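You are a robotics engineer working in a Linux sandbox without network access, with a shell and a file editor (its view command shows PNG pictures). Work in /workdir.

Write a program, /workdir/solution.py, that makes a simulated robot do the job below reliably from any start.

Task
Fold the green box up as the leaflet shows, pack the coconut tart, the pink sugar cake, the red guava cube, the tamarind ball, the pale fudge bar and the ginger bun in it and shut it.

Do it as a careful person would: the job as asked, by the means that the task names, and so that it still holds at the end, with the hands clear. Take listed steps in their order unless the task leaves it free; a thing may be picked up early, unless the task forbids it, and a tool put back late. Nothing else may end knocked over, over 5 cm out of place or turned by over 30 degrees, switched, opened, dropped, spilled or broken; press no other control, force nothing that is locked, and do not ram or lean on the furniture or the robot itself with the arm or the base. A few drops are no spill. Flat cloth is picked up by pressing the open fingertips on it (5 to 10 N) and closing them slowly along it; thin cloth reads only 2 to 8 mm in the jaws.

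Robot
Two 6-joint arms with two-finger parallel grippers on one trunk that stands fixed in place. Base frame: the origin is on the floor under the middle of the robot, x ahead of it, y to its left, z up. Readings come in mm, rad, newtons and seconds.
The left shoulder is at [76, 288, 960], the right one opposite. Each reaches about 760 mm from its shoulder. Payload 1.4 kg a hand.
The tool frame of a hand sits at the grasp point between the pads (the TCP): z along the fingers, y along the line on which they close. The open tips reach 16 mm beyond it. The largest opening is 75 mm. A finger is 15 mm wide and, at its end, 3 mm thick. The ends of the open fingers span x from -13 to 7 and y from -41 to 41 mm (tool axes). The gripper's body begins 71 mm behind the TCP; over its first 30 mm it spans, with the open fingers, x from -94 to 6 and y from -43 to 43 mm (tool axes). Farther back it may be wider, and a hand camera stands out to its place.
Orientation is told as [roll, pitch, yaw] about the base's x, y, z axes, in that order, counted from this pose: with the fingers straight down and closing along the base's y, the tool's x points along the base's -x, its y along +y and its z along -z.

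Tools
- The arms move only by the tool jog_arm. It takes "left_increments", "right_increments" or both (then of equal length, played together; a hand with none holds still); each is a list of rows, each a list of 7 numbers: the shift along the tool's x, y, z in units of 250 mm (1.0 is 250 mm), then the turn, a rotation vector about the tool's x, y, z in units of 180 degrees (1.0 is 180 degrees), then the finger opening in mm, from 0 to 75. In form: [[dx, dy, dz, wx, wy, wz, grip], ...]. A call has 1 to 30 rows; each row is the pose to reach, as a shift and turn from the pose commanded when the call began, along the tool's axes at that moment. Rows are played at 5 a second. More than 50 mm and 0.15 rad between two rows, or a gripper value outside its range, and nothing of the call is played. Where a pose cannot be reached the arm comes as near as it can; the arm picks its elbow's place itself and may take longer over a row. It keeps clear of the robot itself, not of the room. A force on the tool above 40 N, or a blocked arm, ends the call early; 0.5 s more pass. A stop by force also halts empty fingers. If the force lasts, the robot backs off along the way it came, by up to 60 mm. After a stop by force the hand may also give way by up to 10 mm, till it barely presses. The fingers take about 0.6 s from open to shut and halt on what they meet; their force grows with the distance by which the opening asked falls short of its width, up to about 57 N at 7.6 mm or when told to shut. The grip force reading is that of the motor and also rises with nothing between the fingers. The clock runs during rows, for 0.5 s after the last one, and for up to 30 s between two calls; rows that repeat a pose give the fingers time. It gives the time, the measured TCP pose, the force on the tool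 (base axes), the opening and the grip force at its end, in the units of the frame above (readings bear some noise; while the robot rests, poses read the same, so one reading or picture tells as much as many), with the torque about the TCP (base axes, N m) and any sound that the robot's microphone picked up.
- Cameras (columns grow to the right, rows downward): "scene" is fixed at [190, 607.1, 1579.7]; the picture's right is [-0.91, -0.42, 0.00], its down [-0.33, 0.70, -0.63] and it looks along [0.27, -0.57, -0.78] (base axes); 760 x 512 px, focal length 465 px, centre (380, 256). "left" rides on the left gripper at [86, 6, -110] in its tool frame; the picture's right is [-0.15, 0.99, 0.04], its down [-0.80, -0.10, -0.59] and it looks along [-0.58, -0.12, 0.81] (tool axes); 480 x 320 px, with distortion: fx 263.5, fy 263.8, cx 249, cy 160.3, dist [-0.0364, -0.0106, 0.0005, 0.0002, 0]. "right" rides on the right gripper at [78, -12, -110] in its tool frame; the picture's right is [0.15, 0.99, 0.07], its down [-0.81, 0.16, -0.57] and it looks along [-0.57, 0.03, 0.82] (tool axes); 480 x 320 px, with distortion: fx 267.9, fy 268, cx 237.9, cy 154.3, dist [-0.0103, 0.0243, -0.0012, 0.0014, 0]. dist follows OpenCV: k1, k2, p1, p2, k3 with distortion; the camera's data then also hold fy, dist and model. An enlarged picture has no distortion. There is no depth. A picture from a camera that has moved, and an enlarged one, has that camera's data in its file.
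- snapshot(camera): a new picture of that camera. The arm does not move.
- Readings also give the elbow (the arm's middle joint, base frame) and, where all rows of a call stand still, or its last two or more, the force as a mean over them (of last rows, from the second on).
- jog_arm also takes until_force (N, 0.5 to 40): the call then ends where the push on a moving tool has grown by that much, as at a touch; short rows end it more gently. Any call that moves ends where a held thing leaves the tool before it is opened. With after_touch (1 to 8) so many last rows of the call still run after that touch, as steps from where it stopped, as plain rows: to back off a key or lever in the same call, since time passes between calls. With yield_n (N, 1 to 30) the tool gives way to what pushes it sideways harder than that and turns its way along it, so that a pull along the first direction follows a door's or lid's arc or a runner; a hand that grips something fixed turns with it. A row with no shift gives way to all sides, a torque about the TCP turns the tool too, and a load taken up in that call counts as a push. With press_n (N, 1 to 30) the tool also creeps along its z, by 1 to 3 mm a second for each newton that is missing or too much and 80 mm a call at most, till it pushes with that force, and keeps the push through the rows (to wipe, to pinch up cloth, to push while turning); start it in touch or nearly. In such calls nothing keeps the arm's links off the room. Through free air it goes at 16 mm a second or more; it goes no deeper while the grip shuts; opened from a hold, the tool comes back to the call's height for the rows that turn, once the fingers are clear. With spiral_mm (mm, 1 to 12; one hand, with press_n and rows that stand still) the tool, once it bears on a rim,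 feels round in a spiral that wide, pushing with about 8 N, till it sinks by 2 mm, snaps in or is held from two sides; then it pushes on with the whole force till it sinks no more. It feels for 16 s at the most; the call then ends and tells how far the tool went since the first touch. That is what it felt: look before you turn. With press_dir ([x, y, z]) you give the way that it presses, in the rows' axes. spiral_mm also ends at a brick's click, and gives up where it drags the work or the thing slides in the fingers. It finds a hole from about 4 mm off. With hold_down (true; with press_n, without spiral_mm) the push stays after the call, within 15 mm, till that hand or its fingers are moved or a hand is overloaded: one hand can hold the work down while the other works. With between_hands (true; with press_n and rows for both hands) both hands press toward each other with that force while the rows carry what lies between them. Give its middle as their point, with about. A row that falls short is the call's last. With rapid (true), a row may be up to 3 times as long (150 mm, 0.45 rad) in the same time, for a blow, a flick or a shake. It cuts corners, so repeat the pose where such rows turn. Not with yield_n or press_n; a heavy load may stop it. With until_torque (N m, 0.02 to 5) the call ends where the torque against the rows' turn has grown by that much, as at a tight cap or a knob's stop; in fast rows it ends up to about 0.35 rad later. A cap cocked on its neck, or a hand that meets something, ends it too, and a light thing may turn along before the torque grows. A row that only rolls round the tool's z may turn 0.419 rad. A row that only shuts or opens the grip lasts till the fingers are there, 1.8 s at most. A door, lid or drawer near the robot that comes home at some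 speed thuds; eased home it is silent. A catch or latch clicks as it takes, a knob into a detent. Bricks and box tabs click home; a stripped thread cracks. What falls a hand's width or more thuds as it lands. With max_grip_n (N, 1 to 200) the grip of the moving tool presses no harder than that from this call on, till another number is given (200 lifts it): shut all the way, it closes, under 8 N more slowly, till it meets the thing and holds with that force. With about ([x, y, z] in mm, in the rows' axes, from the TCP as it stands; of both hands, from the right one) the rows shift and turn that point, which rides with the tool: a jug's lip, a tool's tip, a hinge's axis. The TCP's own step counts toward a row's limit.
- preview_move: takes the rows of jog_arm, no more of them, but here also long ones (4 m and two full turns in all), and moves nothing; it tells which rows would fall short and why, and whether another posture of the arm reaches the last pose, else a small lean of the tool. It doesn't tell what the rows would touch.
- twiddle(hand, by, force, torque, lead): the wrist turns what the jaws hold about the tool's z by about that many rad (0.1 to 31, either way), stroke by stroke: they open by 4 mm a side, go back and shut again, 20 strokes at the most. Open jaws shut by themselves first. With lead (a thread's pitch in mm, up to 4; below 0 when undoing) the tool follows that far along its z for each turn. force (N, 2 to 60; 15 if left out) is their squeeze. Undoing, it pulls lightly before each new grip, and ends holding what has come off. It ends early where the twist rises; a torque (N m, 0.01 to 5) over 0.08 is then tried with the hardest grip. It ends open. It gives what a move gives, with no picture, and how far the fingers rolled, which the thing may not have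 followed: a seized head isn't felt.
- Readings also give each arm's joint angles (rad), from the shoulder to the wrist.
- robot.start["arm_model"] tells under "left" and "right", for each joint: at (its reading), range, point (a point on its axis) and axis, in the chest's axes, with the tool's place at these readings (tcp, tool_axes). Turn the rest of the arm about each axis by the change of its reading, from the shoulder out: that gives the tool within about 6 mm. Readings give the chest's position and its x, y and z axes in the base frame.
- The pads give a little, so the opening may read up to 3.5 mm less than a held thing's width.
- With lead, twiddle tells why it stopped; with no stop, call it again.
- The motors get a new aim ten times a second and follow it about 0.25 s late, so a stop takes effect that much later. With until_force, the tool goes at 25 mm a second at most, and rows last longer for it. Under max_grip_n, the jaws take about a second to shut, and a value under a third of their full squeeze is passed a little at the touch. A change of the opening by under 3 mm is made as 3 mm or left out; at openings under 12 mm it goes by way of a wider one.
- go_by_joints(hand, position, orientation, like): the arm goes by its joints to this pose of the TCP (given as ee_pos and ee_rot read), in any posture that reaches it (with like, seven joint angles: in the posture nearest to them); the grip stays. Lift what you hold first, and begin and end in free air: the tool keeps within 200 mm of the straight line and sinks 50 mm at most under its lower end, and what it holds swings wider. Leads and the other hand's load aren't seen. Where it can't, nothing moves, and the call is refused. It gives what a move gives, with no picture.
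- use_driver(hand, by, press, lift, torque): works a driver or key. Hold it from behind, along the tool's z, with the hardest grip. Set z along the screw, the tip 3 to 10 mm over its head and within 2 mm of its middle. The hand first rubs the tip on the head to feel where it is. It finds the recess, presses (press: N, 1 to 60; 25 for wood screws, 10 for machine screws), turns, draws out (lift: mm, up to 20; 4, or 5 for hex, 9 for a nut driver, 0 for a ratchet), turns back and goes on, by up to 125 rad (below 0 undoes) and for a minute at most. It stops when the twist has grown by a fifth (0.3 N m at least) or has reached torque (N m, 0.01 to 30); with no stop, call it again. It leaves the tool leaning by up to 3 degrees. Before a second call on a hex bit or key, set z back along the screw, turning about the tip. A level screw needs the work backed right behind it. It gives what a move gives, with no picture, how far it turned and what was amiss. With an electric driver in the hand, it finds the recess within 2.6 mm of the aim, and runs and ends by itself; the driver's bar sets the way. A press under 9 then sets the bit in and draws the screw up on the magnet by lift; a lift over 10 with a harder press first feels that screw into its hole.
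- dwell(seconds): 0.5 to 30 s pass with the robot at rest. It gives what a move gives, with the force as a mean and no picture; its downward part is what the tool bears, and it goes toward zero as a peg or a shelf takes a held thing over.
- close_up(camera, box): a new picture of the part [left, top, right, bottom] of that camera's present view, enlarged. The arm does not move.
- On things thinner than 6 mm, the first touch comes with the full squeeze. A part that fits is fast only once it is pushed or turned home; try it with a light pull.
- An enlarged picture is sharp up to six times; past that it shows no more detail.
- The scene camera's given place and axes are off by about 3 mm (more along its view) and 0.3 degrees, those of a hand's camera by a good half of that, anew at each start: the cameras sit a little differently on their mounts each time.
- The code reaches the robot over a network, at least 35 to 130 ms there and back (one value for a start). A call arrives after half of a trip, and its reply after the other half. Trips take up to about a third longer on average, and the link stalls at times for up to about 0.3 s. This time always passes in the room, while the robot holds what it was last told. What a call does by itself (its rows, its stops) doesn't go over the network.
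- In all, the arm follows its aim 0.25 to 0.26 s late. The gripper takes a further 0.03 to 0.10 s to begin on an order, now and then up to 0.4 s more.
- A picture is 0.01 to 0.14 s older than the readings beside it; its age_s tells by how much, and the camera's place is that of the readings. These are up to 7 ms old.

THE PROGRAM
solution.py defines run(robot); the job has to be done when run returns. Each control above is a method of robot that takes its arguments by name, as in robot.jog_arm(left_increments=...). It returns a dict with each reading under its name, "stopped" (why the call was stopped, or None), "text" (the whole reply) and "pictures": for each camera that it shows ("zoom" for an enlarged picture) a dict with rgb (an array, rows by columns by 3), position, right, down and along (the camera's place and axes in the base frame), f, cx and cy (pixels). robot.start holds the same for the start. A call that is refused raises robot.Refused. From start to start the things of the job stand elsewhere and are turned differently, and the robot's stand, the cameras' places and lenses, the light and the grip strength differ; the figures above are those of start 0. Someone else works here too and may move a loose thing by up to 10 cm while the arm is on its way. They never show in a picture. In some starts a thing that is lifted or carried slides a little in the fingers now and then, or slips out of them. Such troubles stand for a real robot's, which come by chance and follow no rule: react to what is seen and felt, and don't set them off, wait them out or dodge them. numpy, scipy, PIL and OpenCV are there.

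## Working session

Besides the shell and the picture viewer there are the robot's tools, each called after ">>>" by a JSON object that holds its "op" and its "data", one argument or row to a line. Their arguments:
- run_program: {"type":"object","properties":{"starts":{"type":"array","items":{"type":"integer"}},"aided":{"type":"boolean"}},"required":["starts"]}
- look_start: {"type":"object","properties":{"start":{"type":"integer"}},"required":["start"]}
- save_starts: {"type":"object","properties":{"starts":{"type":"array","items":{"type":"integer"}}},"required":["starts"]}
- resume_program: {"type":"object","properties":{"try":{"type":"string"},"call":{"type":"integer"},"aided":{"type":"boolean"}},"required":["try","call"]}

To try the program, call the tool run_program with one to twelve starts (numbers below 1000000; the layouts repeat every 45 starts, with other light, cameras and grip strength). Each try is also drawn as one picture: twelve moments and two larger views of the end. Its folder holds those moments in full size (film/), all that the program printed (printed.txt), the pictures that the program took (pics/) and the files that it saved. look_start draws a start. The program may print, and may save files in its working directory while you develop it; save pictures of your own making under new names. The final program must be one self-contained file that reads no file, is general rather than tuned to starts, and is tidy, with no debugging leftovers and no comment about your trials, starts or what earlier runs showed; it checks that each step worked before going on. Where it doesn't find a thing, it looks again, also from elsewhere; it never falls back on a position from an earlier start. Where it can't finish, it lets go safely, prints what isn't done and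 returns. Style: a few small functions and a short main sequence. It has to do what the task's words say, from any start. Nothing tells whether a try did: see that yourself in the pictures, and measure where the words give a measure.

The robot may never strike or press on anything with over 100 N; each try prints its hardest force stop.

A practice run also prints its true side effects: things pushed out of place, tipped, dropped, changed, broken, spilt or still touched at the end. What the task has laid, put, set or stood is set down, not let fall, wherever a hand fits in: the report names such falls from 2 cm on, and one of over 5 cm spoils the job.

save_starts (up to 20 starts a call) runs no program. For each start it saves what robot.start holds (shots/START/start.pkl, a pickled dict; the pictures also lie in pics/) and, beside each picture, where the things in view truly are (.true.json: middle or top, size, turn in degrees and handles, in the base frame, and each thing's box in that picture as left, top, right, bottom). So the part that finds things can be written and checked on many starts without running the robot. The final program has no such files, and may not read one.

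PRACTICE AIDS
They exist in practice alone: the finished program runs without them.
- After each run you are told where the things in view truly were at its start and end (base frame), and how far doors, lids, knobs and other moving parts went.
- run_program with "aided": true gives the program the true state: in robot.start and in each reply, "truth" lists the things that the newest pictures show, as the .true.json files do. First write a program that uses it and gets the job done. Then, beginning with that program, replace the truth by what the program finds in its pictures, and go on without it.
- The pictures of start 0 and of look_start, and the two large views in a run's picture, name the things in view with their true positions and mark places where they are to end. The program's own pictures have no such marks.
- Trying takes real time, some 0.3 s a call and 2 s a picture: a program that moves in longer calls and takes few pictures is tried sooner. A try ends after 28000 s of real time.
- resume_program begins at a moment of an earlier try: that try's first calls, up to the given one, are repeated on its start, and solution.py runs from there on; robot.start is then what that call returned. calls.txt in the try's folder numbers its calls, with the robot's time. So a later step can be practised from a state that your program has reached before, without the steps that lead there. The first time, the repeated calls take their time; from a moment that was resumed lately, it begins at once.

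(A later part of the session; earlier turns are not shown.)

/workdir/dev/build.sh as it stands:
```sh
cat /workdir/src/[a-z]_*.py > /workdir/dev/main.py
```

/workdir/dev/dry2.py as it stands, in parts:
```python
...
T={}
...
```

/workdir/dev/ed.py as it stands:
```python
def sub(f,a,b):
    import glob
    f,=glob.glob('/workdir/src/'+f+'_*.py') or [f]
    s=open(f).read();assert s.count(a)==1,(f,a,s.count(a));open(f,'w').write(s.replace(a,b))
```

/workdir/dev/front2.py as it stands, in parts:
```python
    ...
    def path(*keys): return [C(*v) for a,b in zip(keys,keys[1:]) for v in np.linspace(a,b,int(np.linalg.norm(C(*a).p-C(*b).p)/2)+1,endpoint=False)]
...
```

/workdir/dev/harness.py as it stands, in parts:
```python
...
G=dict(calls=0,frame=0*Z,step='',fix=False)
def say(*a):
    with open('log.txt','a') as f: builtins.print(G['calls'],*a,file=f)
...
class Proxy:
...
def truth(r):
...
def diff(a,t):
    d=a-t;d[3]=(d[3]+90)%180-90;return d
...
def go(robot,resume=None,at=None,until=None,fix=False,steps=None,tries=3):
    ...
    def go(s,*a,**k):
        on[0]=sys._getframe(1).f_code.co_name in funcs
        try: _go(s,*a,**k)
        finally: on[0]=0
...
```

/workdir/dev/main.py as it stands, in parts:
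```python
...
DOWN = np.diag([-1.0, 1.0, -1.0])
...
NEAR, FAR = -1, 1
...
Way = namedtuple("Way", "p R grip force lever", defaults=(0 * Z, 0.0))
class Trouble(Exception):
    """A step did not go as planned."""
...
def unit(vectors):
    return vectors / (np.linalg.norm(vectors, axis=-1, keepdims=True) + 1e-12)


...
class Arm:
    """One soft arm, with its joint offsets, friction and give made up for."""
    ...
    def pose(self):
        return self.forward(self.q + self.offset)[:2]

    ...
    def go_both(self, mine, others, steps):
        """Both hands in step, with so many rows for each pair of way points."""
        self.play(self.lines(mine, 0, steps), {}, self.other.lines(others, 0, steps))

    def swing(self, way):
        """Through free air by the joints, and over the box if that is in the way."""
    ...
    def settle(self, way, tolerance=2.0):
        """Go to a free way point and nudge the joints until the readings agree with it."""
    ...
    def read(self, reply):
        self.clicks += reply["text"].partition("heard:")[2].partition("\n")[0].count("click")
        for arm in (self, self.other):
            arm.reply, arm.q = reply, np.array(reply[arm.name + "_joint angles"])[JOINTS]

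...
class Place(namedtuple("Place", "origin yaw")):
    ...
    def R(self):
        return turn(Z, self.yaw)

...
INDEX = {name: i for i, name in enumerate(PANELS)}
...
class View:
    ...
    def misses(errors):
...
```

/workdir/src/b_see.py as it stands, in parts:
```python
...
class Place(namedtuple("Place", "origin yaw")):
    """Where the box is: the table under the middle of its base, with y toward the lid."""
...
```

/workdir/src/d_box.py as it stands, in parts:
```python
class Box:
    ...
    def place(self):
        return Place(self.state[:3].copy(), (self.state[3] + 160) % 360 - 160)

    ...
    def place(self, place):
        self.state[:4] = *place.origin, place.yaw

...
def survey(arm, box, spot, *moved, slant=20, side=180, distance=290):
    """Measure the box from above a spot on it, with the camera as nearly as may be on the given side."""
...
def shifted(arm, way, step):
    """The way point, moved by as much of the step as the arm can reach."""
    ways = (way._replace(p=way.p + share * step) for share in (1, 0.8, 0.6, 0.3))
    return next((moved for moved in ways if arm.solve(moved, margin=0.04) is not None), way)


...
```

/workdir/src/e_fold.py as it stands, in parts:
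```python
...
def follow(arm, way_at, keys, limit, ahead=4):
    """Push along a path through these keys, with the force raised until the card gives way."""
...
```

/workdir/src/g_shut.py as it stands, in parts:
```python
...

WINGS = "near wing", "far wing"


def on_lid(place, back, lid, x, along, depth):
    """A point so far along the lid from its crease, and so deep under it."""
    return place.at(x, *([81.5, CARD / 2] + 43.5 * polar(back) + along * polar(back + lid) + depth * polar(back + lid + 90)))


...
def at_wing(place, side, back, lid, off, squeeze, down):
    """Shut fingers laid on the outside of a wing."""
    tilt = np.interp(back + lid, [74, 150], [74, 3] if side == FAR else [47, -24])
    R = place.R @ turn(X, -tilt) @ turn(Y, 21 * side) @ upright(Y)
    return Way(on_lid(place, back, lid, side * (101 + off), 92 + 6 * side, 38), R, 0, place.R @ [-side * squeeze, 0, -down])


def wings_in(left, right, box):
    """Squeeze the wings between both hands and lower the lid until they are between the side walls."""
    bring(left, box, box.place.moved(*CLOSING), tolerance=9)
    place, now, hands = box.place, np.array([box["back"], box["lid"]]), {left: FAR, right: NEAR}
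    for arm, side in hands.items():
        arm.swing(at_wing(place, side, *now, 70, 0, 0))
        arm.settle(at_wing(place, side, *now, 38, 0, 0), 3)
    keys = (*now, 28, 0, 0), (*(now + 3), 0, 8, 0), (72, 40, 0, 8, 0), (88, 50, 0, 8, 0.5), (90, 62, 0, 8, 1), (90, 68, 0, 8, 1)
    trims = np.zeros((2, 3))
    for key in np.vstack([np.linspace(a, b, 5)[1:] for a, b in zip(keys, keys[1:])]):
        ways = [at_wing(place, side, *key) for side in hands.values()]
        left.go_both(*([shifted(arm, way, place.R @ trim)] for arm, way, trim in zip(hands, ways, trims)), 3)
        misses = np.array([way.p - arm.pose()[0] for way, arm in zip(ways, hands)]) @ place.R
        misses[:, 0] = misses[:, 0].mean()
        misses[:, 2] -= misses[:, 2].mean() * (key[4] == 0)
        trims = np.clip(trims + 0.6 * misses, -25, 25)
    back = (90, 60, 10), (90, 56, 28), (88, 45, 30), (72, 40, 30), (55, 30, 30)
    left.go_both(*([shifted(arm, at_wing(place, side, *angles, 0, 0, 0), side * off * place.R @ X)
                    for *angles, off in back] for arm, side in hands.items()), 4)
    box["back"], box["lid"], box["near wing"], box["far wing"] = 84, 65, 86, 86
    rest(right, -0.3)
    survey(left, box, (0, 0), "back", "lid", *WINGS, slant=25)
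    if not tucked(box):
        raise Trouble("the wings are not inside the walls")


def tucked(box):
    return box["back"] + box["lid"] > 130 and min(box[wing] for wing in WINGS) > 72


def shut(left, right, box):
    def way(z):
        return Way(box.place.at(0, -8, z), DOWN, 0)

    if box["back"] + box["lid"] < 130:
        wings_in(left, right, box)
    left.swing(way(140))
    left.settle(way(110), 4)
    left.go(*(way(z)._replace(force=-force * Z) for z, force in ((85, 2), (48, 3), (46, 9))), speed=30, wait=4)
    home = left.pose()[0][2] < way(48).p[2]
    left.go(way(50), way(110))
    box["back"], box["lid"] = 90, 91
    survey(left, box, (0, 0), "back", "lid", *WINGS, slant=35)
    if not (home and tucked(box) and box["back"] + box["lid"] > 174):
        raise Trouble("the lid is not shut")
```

```bash
cd /workdir/dev && python3 - <<'P'
from ed import sub
sub('g','''side * (101 + off), 92 + 6 * side, 38), R''','''side * (101 + off), 92 + 6 * side, depth), R''')
sub('g','''    tilt = np.interp(back + lid, [74, 150], [74, 3] if side == FAR else [47, -24])
''','''    tilt = np.interp(back + lid, [74, 150], [74, 3] if side == FAR else [47, -24])
    depth = np.interp(back + lid, [74, 150], [38, 30])
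''')
sub('g','''(90, 62, 0, 8, 1), (90, 68, 0, 8, 1)''','''(90, 64, 0, 8, 1), (90, 72, 0, 8, 1)''')
sub('g','''    back = (90, 60, 10), (90, 56, 28), (88, 45, 30), (72, 40, 30), (55, 30, 30)
    left.go_both(*([shifted(arm, at_wing(place, side, *angles, 0, 0, 0), side * off * place.R @ X)
                    for *angles, off in back] for arm, side in hands.items()), 4)
''','''    box.place = place = place._replace(origin=place.origin - misses[0, 0] * place.R @ X)
    back = (90, 70, 10), (90, 66, 32), (88, 45, 32), (72, 40, 32), (55, 30, 32)
    left.go_both(*([shifted(arm, at_wing(place, side, *angles, 0, 0, 0), side * off * place.R @ X)
                    for *angles, off in back] for arm, side in hands.items()), 4)
''')
s=open('/workdir/src/g_shut.py').read()
s=s[:s.index('def shut(')]+'''def press_lid(left, box):
    """Press the lid down gently, drawing it back a little while its flap passes the front wall."""
    def way(back, slope, off=0, pull=0.0):
        return Way(on_lid(box.place, back, slope - back, 0, 95, -2 - off), DOWN, 0, box.place.R @ unit(pull * Y - Z))

    now = box["back"], min(box["back"] + box["lid"], 157)
    left.swing(way(*now, 60)._replace(force=0 * Z))
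    left.settle(way(*now, 18)._replace(force=0 * Z), 4)
    follow(left, way, [(*now, 18, 0), (*now, 0, 0), (84, 160, 0, 0.3), (70, 173, 0, 0.4), (76, 180, 0, 0)], 6)
    left.go(way(84, 181)._replace(force=-9 * Z), speed=10, wait=4)
    left.go(way(84, 179)._replace(force=0 * Z), way(84, 179, 60)._replace(force=0 * Z), speed=60)


def shut(left, right, box):
    if box["back"] + box["lid"] < 130:
        wings_in(left, right, box)
    press_lid(left, box)
    box["back"], box["lid"] = 90, 91
    box.seen[[4 + INDEX[name] for name in LID]] = 48, 30, 55, 55  # where a lid goes that springs open
    survey(left, box, (0, 0), *LID, slant=35, distance=330)
    if not tucked(box) or box["back"] + box["lid"] < 174:
        raise Trouble("the lid is not shut")
'''
s=s.replace('''WINGS = "near wing", "far wing"
''','''LID = "back", "lid", "near wing", "far wing"
''').replace('''"back", "lid", *WINGS, slant=25)''','''*LID, slant=25, distance=330)''').replace('''min(box[wing] for wing in WINGS) > 72''','''min(box["near wing"], box["far wing"]) > 72''')
open('/workdir/src/g_shut.py','w').write(s)
open('harness.py','a').write('''
def spy_shut():
    I=lambda v:' '.join('%.0f'%x for x in v);_play=Arm.play;n=[0]
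    def play(s,*a):
        _play(s,*a)
        f=sys._getframe(2).f_code.co_name;g=sys._getframe(3).f_code.co_name
        if G['step']=='shut' and (sys._getframe(1).f_code.co_name=='go_both' or 'press_lid' in (f,g)):
            n[0]+=1
            if n[0]%2 and f!='press_lid': return
            t=truth(s.robot.snapshot(camera='left'));P=Place(np.r_[t[:2],s.box.state[2]],s.box.place.yaw+diff(t,s.box.state)[3])
            say('~',*[x for a in ([s,s.other] if f=='wings_in' else [s]) for x in (a.name[0],I(P.R.T@(a.pose()[0]-P.origin)))],'f',I(P.R.T@s.way.force),'a',I(t[4+INDEX[k]] for k in LID+('flap',)),'d',I(P.R.T[:2,:2]@(t[:2]-s.box.state[:2])),'%.0f'%(P.yaw-s.box.place.yaw))
    Arm.play=play
''')
P
sh build.sh; cat > ../solution.py <<'P'
import sys
sys.path.insert(0,'/workdir/dev')
import harness,main
harness.spy_shut()
def run(robot): harness.go(robot,'x',at=863,steps=[main.shut],fix=False,tries=2)
P
cd /workdir; python3 dev/dry2.py 8 2>&1 | tail -5
```

```text
                ~~~~~~~~~~~~~~~^^^^^^^^^^^^
  File "/workdir/dev/main.py", line 1209, in searching_views
    yield View(right.robot.close_up(camera="scene", box=part)["pictures"]["zoom"])
               ~~~~~~~~~~~~~~~~~~~~~~~~~~~~~~~~~~~~~~~~~~~~~~~~~~~~~~~~~~^^^^^^^^
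KeyError: 'zoom'
```

```bash
cd /workdir; cat dev/dry2.py; python3 dev/dry2.py 8 shut pack 2>&1 | tail -8
```

```text
import sys;sys.path.insert(0,'/workdir/dev')
import main,pickle,traceback
from main import *
BODY=np.array([(x,y,z) for x in(-94,6) for y in(-43,43) for z in(-71,-101)]+[(x,y,z) for x in(66,106) for y in(-20,20) for z in(-100,-130)]+[(-90,y,-47) for y in(-26,26)])-TIP
class Rb:
    Refused=KeyError
    start=pickle.load(open(f'/workdir/shots/{sys.argv[1]}/start.pkl','rb'))
    def __getattr__(s,n): return lambda **k:s.start
def play(s,path,options,others=None):
    if others:
        for a,b in zip(path,others): play(s,[a],{});play(s.other,[b],{})
        return
    where='>'.join([f'{f.name}:{f.lineno}' for f in traceback.extract_stack() if 'main' in f.filename and f.lineno>260][-2:]);rec['n']+=1
    po,Ro=s.other.pose();wo=po+Ro@([-44,0,-166]-TIP);bo=po+BODY@Ro.T
    for q,way in path:
        p,R,_=s.forward(q+s.offset);w=p+R@([-44,0,-166]-TIP);b=p+BODY@R.T
        for k,v in(('wrists',np.linalg.norm(w-wo)),('z',b[:,2].min()-box.state[2]),('hands',np.linalg.norm(b[:,None]-bo,axis=2).min()),('plate',min(np.linalg.norm(np.maximum(0,b[:,::2]-[165,850]),axis=1).min(),np.linalg.norm(np.maximum(0,w[::2]-[165,850]))-45))): rec[k]=min(rec.get(k,(1e9,)),(round(v),where))
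    s.aim,s.way=path[-1];s.q=s.command=s.aim;s.clicks=2
Arm.play=play
Arm.width=property(lambda s:9 if any(f.name in('back_wall_up','lock_tabs') for f in traceback.extract_stack()) else 60 if traceback.extract_stack()[-2].name=='stroke' else 40 if any(f.name=='pack' for f in traceback.extract_stack()) else 2.5)
def cal(arm,state,ways):
    for w in itertools.islice(ways,20): arm.swing(w)
main.calibrate=cal;Box.look=lambda *a,**k:None
r=Rb();box=Box(r);L,R=Arm(r,'left',box),Arm(r,'right',box);L.other,R.other=R,L
import json
T={}
for c in('scene','left','right'): T.update({t['name']:Sweet(t['name'],np.array(t['centre']),t['yaw'],True) for t in json.load(open(f'/workdir/shots/{sys.argv[1]}/pics/000_{c}.true.json'))['things'] if t['name'] in KINDS})
main.sweets_in=lambda v,z:list(T.values())
_put=main.put
def put(R,way):
    s=min(T.values(),key=lambda s:apart(s.p,R.taken_at.p));T[s.name]=s._replace(p=way.p);_put(R,way)
main.put=put
for st in STEPS:
    if st.__name__ in sys.argv[3:]: continue
    rec=dict(n=0)
    try: st(L,R,box)
    except Trouble as e: print('TROUBLE',e,[f'{f.name}:{f.lineno}' for f in traceback.extract_tb(e.__traceback__)][1:4])
    lim=dict(wrists=190,z=35,hands=70,plate=35)
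    print(st.__name__,rec['n'],{k:v for k,v in rec.items() if k in lim and v[0]<lim[k]})
    if st.__name__ in sys.argv[2:3]: break
front_wall_up 22 {}
front_wall_over 35 {'hands': (43, 'front_wall_over:1042>roll_over:1014')}
back_wall_up 12 {}
wings_up 92 {}
flap_in 53 {'z': (34, 'flap_in:1098>fold_up:779')}
set_down 11 {}
lid_over 9 {}
shut 189 {'plate': (18, 'shut:1439>wings_in:1398')}
```

```bash
cd /workdir; cat solution.py; sed -n '/^def at_wing/,$p' src/g_shut.py
```

```text
import sys
sys.path.insert(0,'/workdir/dev')
import harness,main
harness.spy_shut()
def run(robot): harness.go(robot,'x',at=863,steps=[main.shut],fix=False,tries=2)
def at_wing(place, side, back, lid, off, squeeze, down):
    """Shut fingers laid on the outside of a wing."""
    tilt = np.interp(back + lid, [74, 150], [74, 3] if side == FAR else [47, -24])
    depth = np.interp(back + lid, [74, 150], [38, 30])
    R = place.R @ turn(X, -tilt) @ turn(Y, 21 * side) @ upright(Y)
    return Way(on_lid(place, back, lid, side * (101 + off), 92 + 6 * side, depth), R, 0, place.R @ [-side * squeeze, 0, -down])


def wings_in(left, right, box):
    """Squeeze the wings between both hands and lower the lid until they are between the side walls."""
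    bring(left, box, box.place.moved(*CLOSING), tolerance=9)
    place, now, hands = box.place, np.array([box["back"], box["lid"]]), {left: FAR, right: NEAR}
    for arm, side in hands.items():
        arm.swing(at_wing(place, side, *now, 70, 0, 0))
        arm.settle(at_wing(place, side, *now, 38, 0, 0), 3)
    keys = (*now, 28, 0, 0), (*(now + 3), 0, 8, 0), (72, 40, 0, 8, 0), (88, 50, 0, 8, 0.5), (90, 64, 0, 8, 1), (90, 72, 0, 8, 1)
    trims = np.zeros((2, 3))
    for key in np.vstack([np.linspace(a, b, 5)[1:] for a, b in zip(keys, keys[1:])]):
        ways = [at_wing(place, side, *key) for side in hands.values()]
        left.go_both(*([shifted(arm, way, place.R @ trim)] for arm, way, trim in zip(hands, ways, trims)), 3)
        misses = np.array([way.p - arm.pose()[0] for way, arm in zip(ways, hands)]) @ place.R
        misses[:, 0] = misses[:, 0].mean()
        misses[:, 2] -= misses[:, 2].mean() * (key[4] == 0)
        trims = np.clip(trims + 0.6 * misses, -25, 25)
    box.place = place = place._replace(origin=place.origin - misses[0, 0] * place.R @ X)
    back = (90, 70, 10), (90, 66, 32), (88, 45, 32), (72, 40, 32), (55, 30, 32)
    left.go_both(*([shifted(arm, at_wing(place, side, *angles, 0, 0, 0), side * off * place.R @ X)
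                    for *angles, off in back] for arm, side in hands.items()), 4)
    box["back"], box["lid"], box["near wing"], box["far wing"] = 84, 65, 86, 86
    rest(right, -0.3)
    survey(left, box, (0, 0), *LID, slant=25, distance=330)
    if not tucked(box):
        raise Trouble("the wings are not inside the walls")


def tucked(box):
    return box["back"] + box["lid"] > 130 and min(box["near wing"], box["far wing"]) > 72


def press_lid(left, box):
    """Press the lid down gently, drawing it back a little while its flap passes the front wall."""
    def way(back, slope, off=0, pull=0.0):
        return Way(on_lid(box.place, back, slope - back, 0, 95, -2 - off), DOWN, 0, box.place.R @ unit(pull * Y - Z))

    now = box["back"], min(box["back"] + box["lid"], 157)
    left.swing(way(*now, 60)._replace(force=0 * Z))
    left.settle(way(*now, 18)._replace(force=0 * Z), 4)
    follow(left, way, [(*now, 18, 0), (*now, 0, 0), (84, 160, 0, 0.3), (70, 173, 0, 0.4), (76, 180, 0, 0)], 6)
    left.go(way(84, 181)._replace(force=-9 * Z), speed=10, wait=4)
    left.go(way(84, 179)._replace(force=0 * Z), way(84, 179, 60)._replace(force=0 * Z), speed=60)


def shut(left, right, box):
    if box["back"] + box["lid"] < 130:
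        wings_in(left, right, box)
    press_lid(left, box)
    box["back"], box["lid"] = 90, 91
    box.seen[[4 + INDEX[name] for name in LID]] = 48, 30, 55, 55  # where a lid goes that springs open
    survey(left, box, (0, 0), *LID, slant=35, distance=330)
    if not tucked(box) or box["back"] + box["lid"] < 174:
        raise Trouble("the lid is not shut")
```

>>> {"op": "resume_program", "data": {
  "try": "124_start8",
  "call": 863,
  "aided": true
}}

```text
start 8: the program ran to its end; ended at 1877 s after 69 calls; force stops 0; side effects: none; picture: runs/129_start8/film.png
truly, at the start (base frame, mm): green box middle [430.0, 141.0, 749.0], turned -12.0 degrees; coconut tart middle [546.0, -231.0, 761.0], turned -2.0 degrees; green box inside top [430.0, 143.0, 750.0], turned -12.0 degrees; pink sugar cake middle [673.0, -105.0, 763.0], turned -110.0 degrees; red guava cube middle [628.0, -146.0, 764.0], turned -73.0 degrees; tamarind ball middle [654.0, -203.0, 765.0], turned 122.0 degrees; pale fudge bar middle [600.0, -297.0, 763.0], turned 15.0 degrees; ginger bun middle [712.0, -173.0, 763.0], turned -160.0 degrees; green box left front ear middle [283.0, 64.0, 749.0], turned to 0.0 degrees (shut 90.0, open 0.0); green box left side middle [304.0, 168.0, 749.0], turned to 0.0 degrees (shut 90.0, open 0.0); green box wall top middle [403.0, 16.0, 749.0], turned to -0.0 degrees (shut 90.0, open 0.0); green box front wall middle [408.0, 40.0, 749.0], turned to -0.0 degrees (shut 90.0, open 0.0); green box inner wall middle [398.0, -8.0, 749.0], turned to 0.0 degrees (shut 90.0, open 0.0); green box left back ear middle [326.0, 268.0, 749.0], turned to 0.0 degrees (shut 90.0, open 0.0); green box back wall middle [451.0, 242.0, 749.0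], turned to -0.0 degrees (shut 90.0, open 0.0); green box right front ear middle [533.0, 12.0, 749.0], turned to 0.0 degrees (shut 90.0, open 0.0)
truly, at the end (base frame, mm): green box inside top [406.0, 206.0, 750.0], turned 64.0 degrees; green box left lid wing middle [361.0, 114.0, 772.0], turned to 87.4 degrees (shut 90.0, open 0.0); green box left side middle [361.0, 109.0, 770.0], turned to 89.3 degrees (shut 90.0, open 0.0); green box lid middle [403.0, 208.0, 788.0], turned to 92.0 degrees (shut 90.0, open 0.0); green box wall top middle [478.0, 172.0, 792.0], turned to 81.3 degrees (shut 90.0, open 0.0); green box left back ear middle [301.0, 165.0, 770.0], turned to 90.0 degrees (shut 90.0, open 0.0); green box inner wall middle [475.0, 173.0, 772.0], turned to 97.6 degrees (shut 90.0, open 0.0); green box lid flap middle [470.0, 176.0, 768.0], turned to 95.8 degrees (shut 90.0, open 0.0); green box front wall middle [481.0, 170.0, 770.0], turned to 89.4 degrees (shut 90.0, open 0.0); green box back wall middle [334.0, 241.0, 770.0], turned to 90.5 degrees (shut 90.0, open 0.0); green box right lid wing middle [449.0, 299.0, 772.0], turned to 87.4 degrees (shut 90.0, open 0.0); green box right side middle [453.0, 302.0, 770.0], turned to 89.3 degrees (shut 90.0, open 0.0); baking tray middle [645.0, -192.0, 751.0], turned 129.0 degrees; leaflet middle [818.0, 179.0, 880.0], turned -88.0 degrees
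truly, parts that move: green box left front ear turns from 90 (shut) to 0 (open) degrees: 0 at the start, 0 to 89.6 on the way, 89.6 at the end; green box left side turns from 90 (shut) to 0 (open) degrees: 0 at the start, 0 to 89.3 on the way, 89.3 at the end; green box wall top turns from 90 (shut) to 0 (open) degrees: -0 at the start, -0 to 81.3 on the way, 81.3 at the end; green box front wall turns from 90 (shut) to 0 (open) degrees: -0 at the start, -0 to 89.4 on the way, 89.4 at the end; green box inner wall turns from 90 (shut) to 0 (open) degrees: 0 at the start, 0 to 97.6 on the way, 97.6 at the end; green box left back ear turns from 90 (shut) to 0 (open) degrees: 0 at the start, 0 to 90 on the way, 90 at the end; green box back wall turns from 90 (shut) to 0 (open) degrees: -0 at the start, -0 to 90.6 on the way, 90.5 at the end; green box right front ear turns from 90 (shut) to 0 (open) degrees: 0 at the start, 0 to 0 on the way, 0 at the end
```

```bash
cd /workdir; cut -c1-200 runs/129_start8/log.txt
```

```text
0 /workdir/runs/124_start8/at863.pkl 4.199999999999989
863 resumed 0.014000000000000012
863 STEP shut t 1773.5 real 0
868   pinch w 2.0 e [-0.  0. -1.] f [0. 0. 0.]
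874 look [422. 210.  64.] err [ 4.   4.7 -0.5] sup 0.67 {'near back ear': (83, 88), 'near wing': (51, 46), 'far wing': (52, 46)} 
882 ~ l 113 95 140 r -111 93 131 f -4 -0 0 a nan 26 77 73 96 d -3 2 -0
885 ~ l 98 90 141 r -99 88 131 f -8 -0 0 a nan 26 96 96 96 d -2 2 -0
888 ~ l 96 54 137 r -99 58 127 f -8 -0 0 a nan 32 95 96 96 d -1 2 -0
891 ~ l 97 21 125 r -99 28 115 f -8 -0 0 a nan 34 95 96 96 d 1 3 -0
894 ~ l 96 2 108 r -100 12 99 f -8 -0 -0 a nan 41 95 96 96 d 2 2 -0
897 ~ l 97 -16 88 r -100 -3 81 f -8 -0 -0 a nan 47 95 95 96 d 2 2 -0
900 ~ l 97 -23 73 r -99 -9 67 f -8 0 -1 a nan 55 96 95 96 d 2 4 1
903 ~ l 96 -27 63 r -99 -12 57 f -8 0 -1 a nan 59 96 95 96 d 1 6 3
906 ~ l 96 -25 54 r -99 -15 48 f -8 0 -1 a nan 66 93 95 96 d 1 7 2
909 ~ l 95 -28 50 r -99 -15 45 f -8 0 -1 a nan 68 92 95 96 d 0 8 2
913 look [415. 211.  64.] err [ 3.5  3.7 -0.2] sup 0.70 {'lid': (65, 65), 'near wing': (86, 86)} 
915 ~ l 4 33 144 f 0 0 0 a 84 65 86 86 96 d -5 2 0
926   follow w 0.0 e [ 6. -1. -2.] f [-1. -0. -3.]
928 ~ l 7 -9 41 f 0 0 -9 a 91 92 nan 87 96 d -5 2 0
930 ~ l 6 -10 105 f 0 0 0 a 90 92 nan 87 96 d -5 2 0
932 look [411. 211.  64.] err [-0.8  2.9 -0.1] sup 0.77 {'lid': (86, 92), 'near back ear': (82, 90), 'near wing': (86, 87)} 
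932 END real 155
```

```bash
cd /workdir; cat > dev/full.py <<'P'
import sys
sys.path.insert(0,'/workdir/dev')
import harness,main
harness.spy_shut()
def run(robot): harness.go(robot,fix=False,tries=4)
P
cp dev/full.py solution.py
```

```text
(no output)
```

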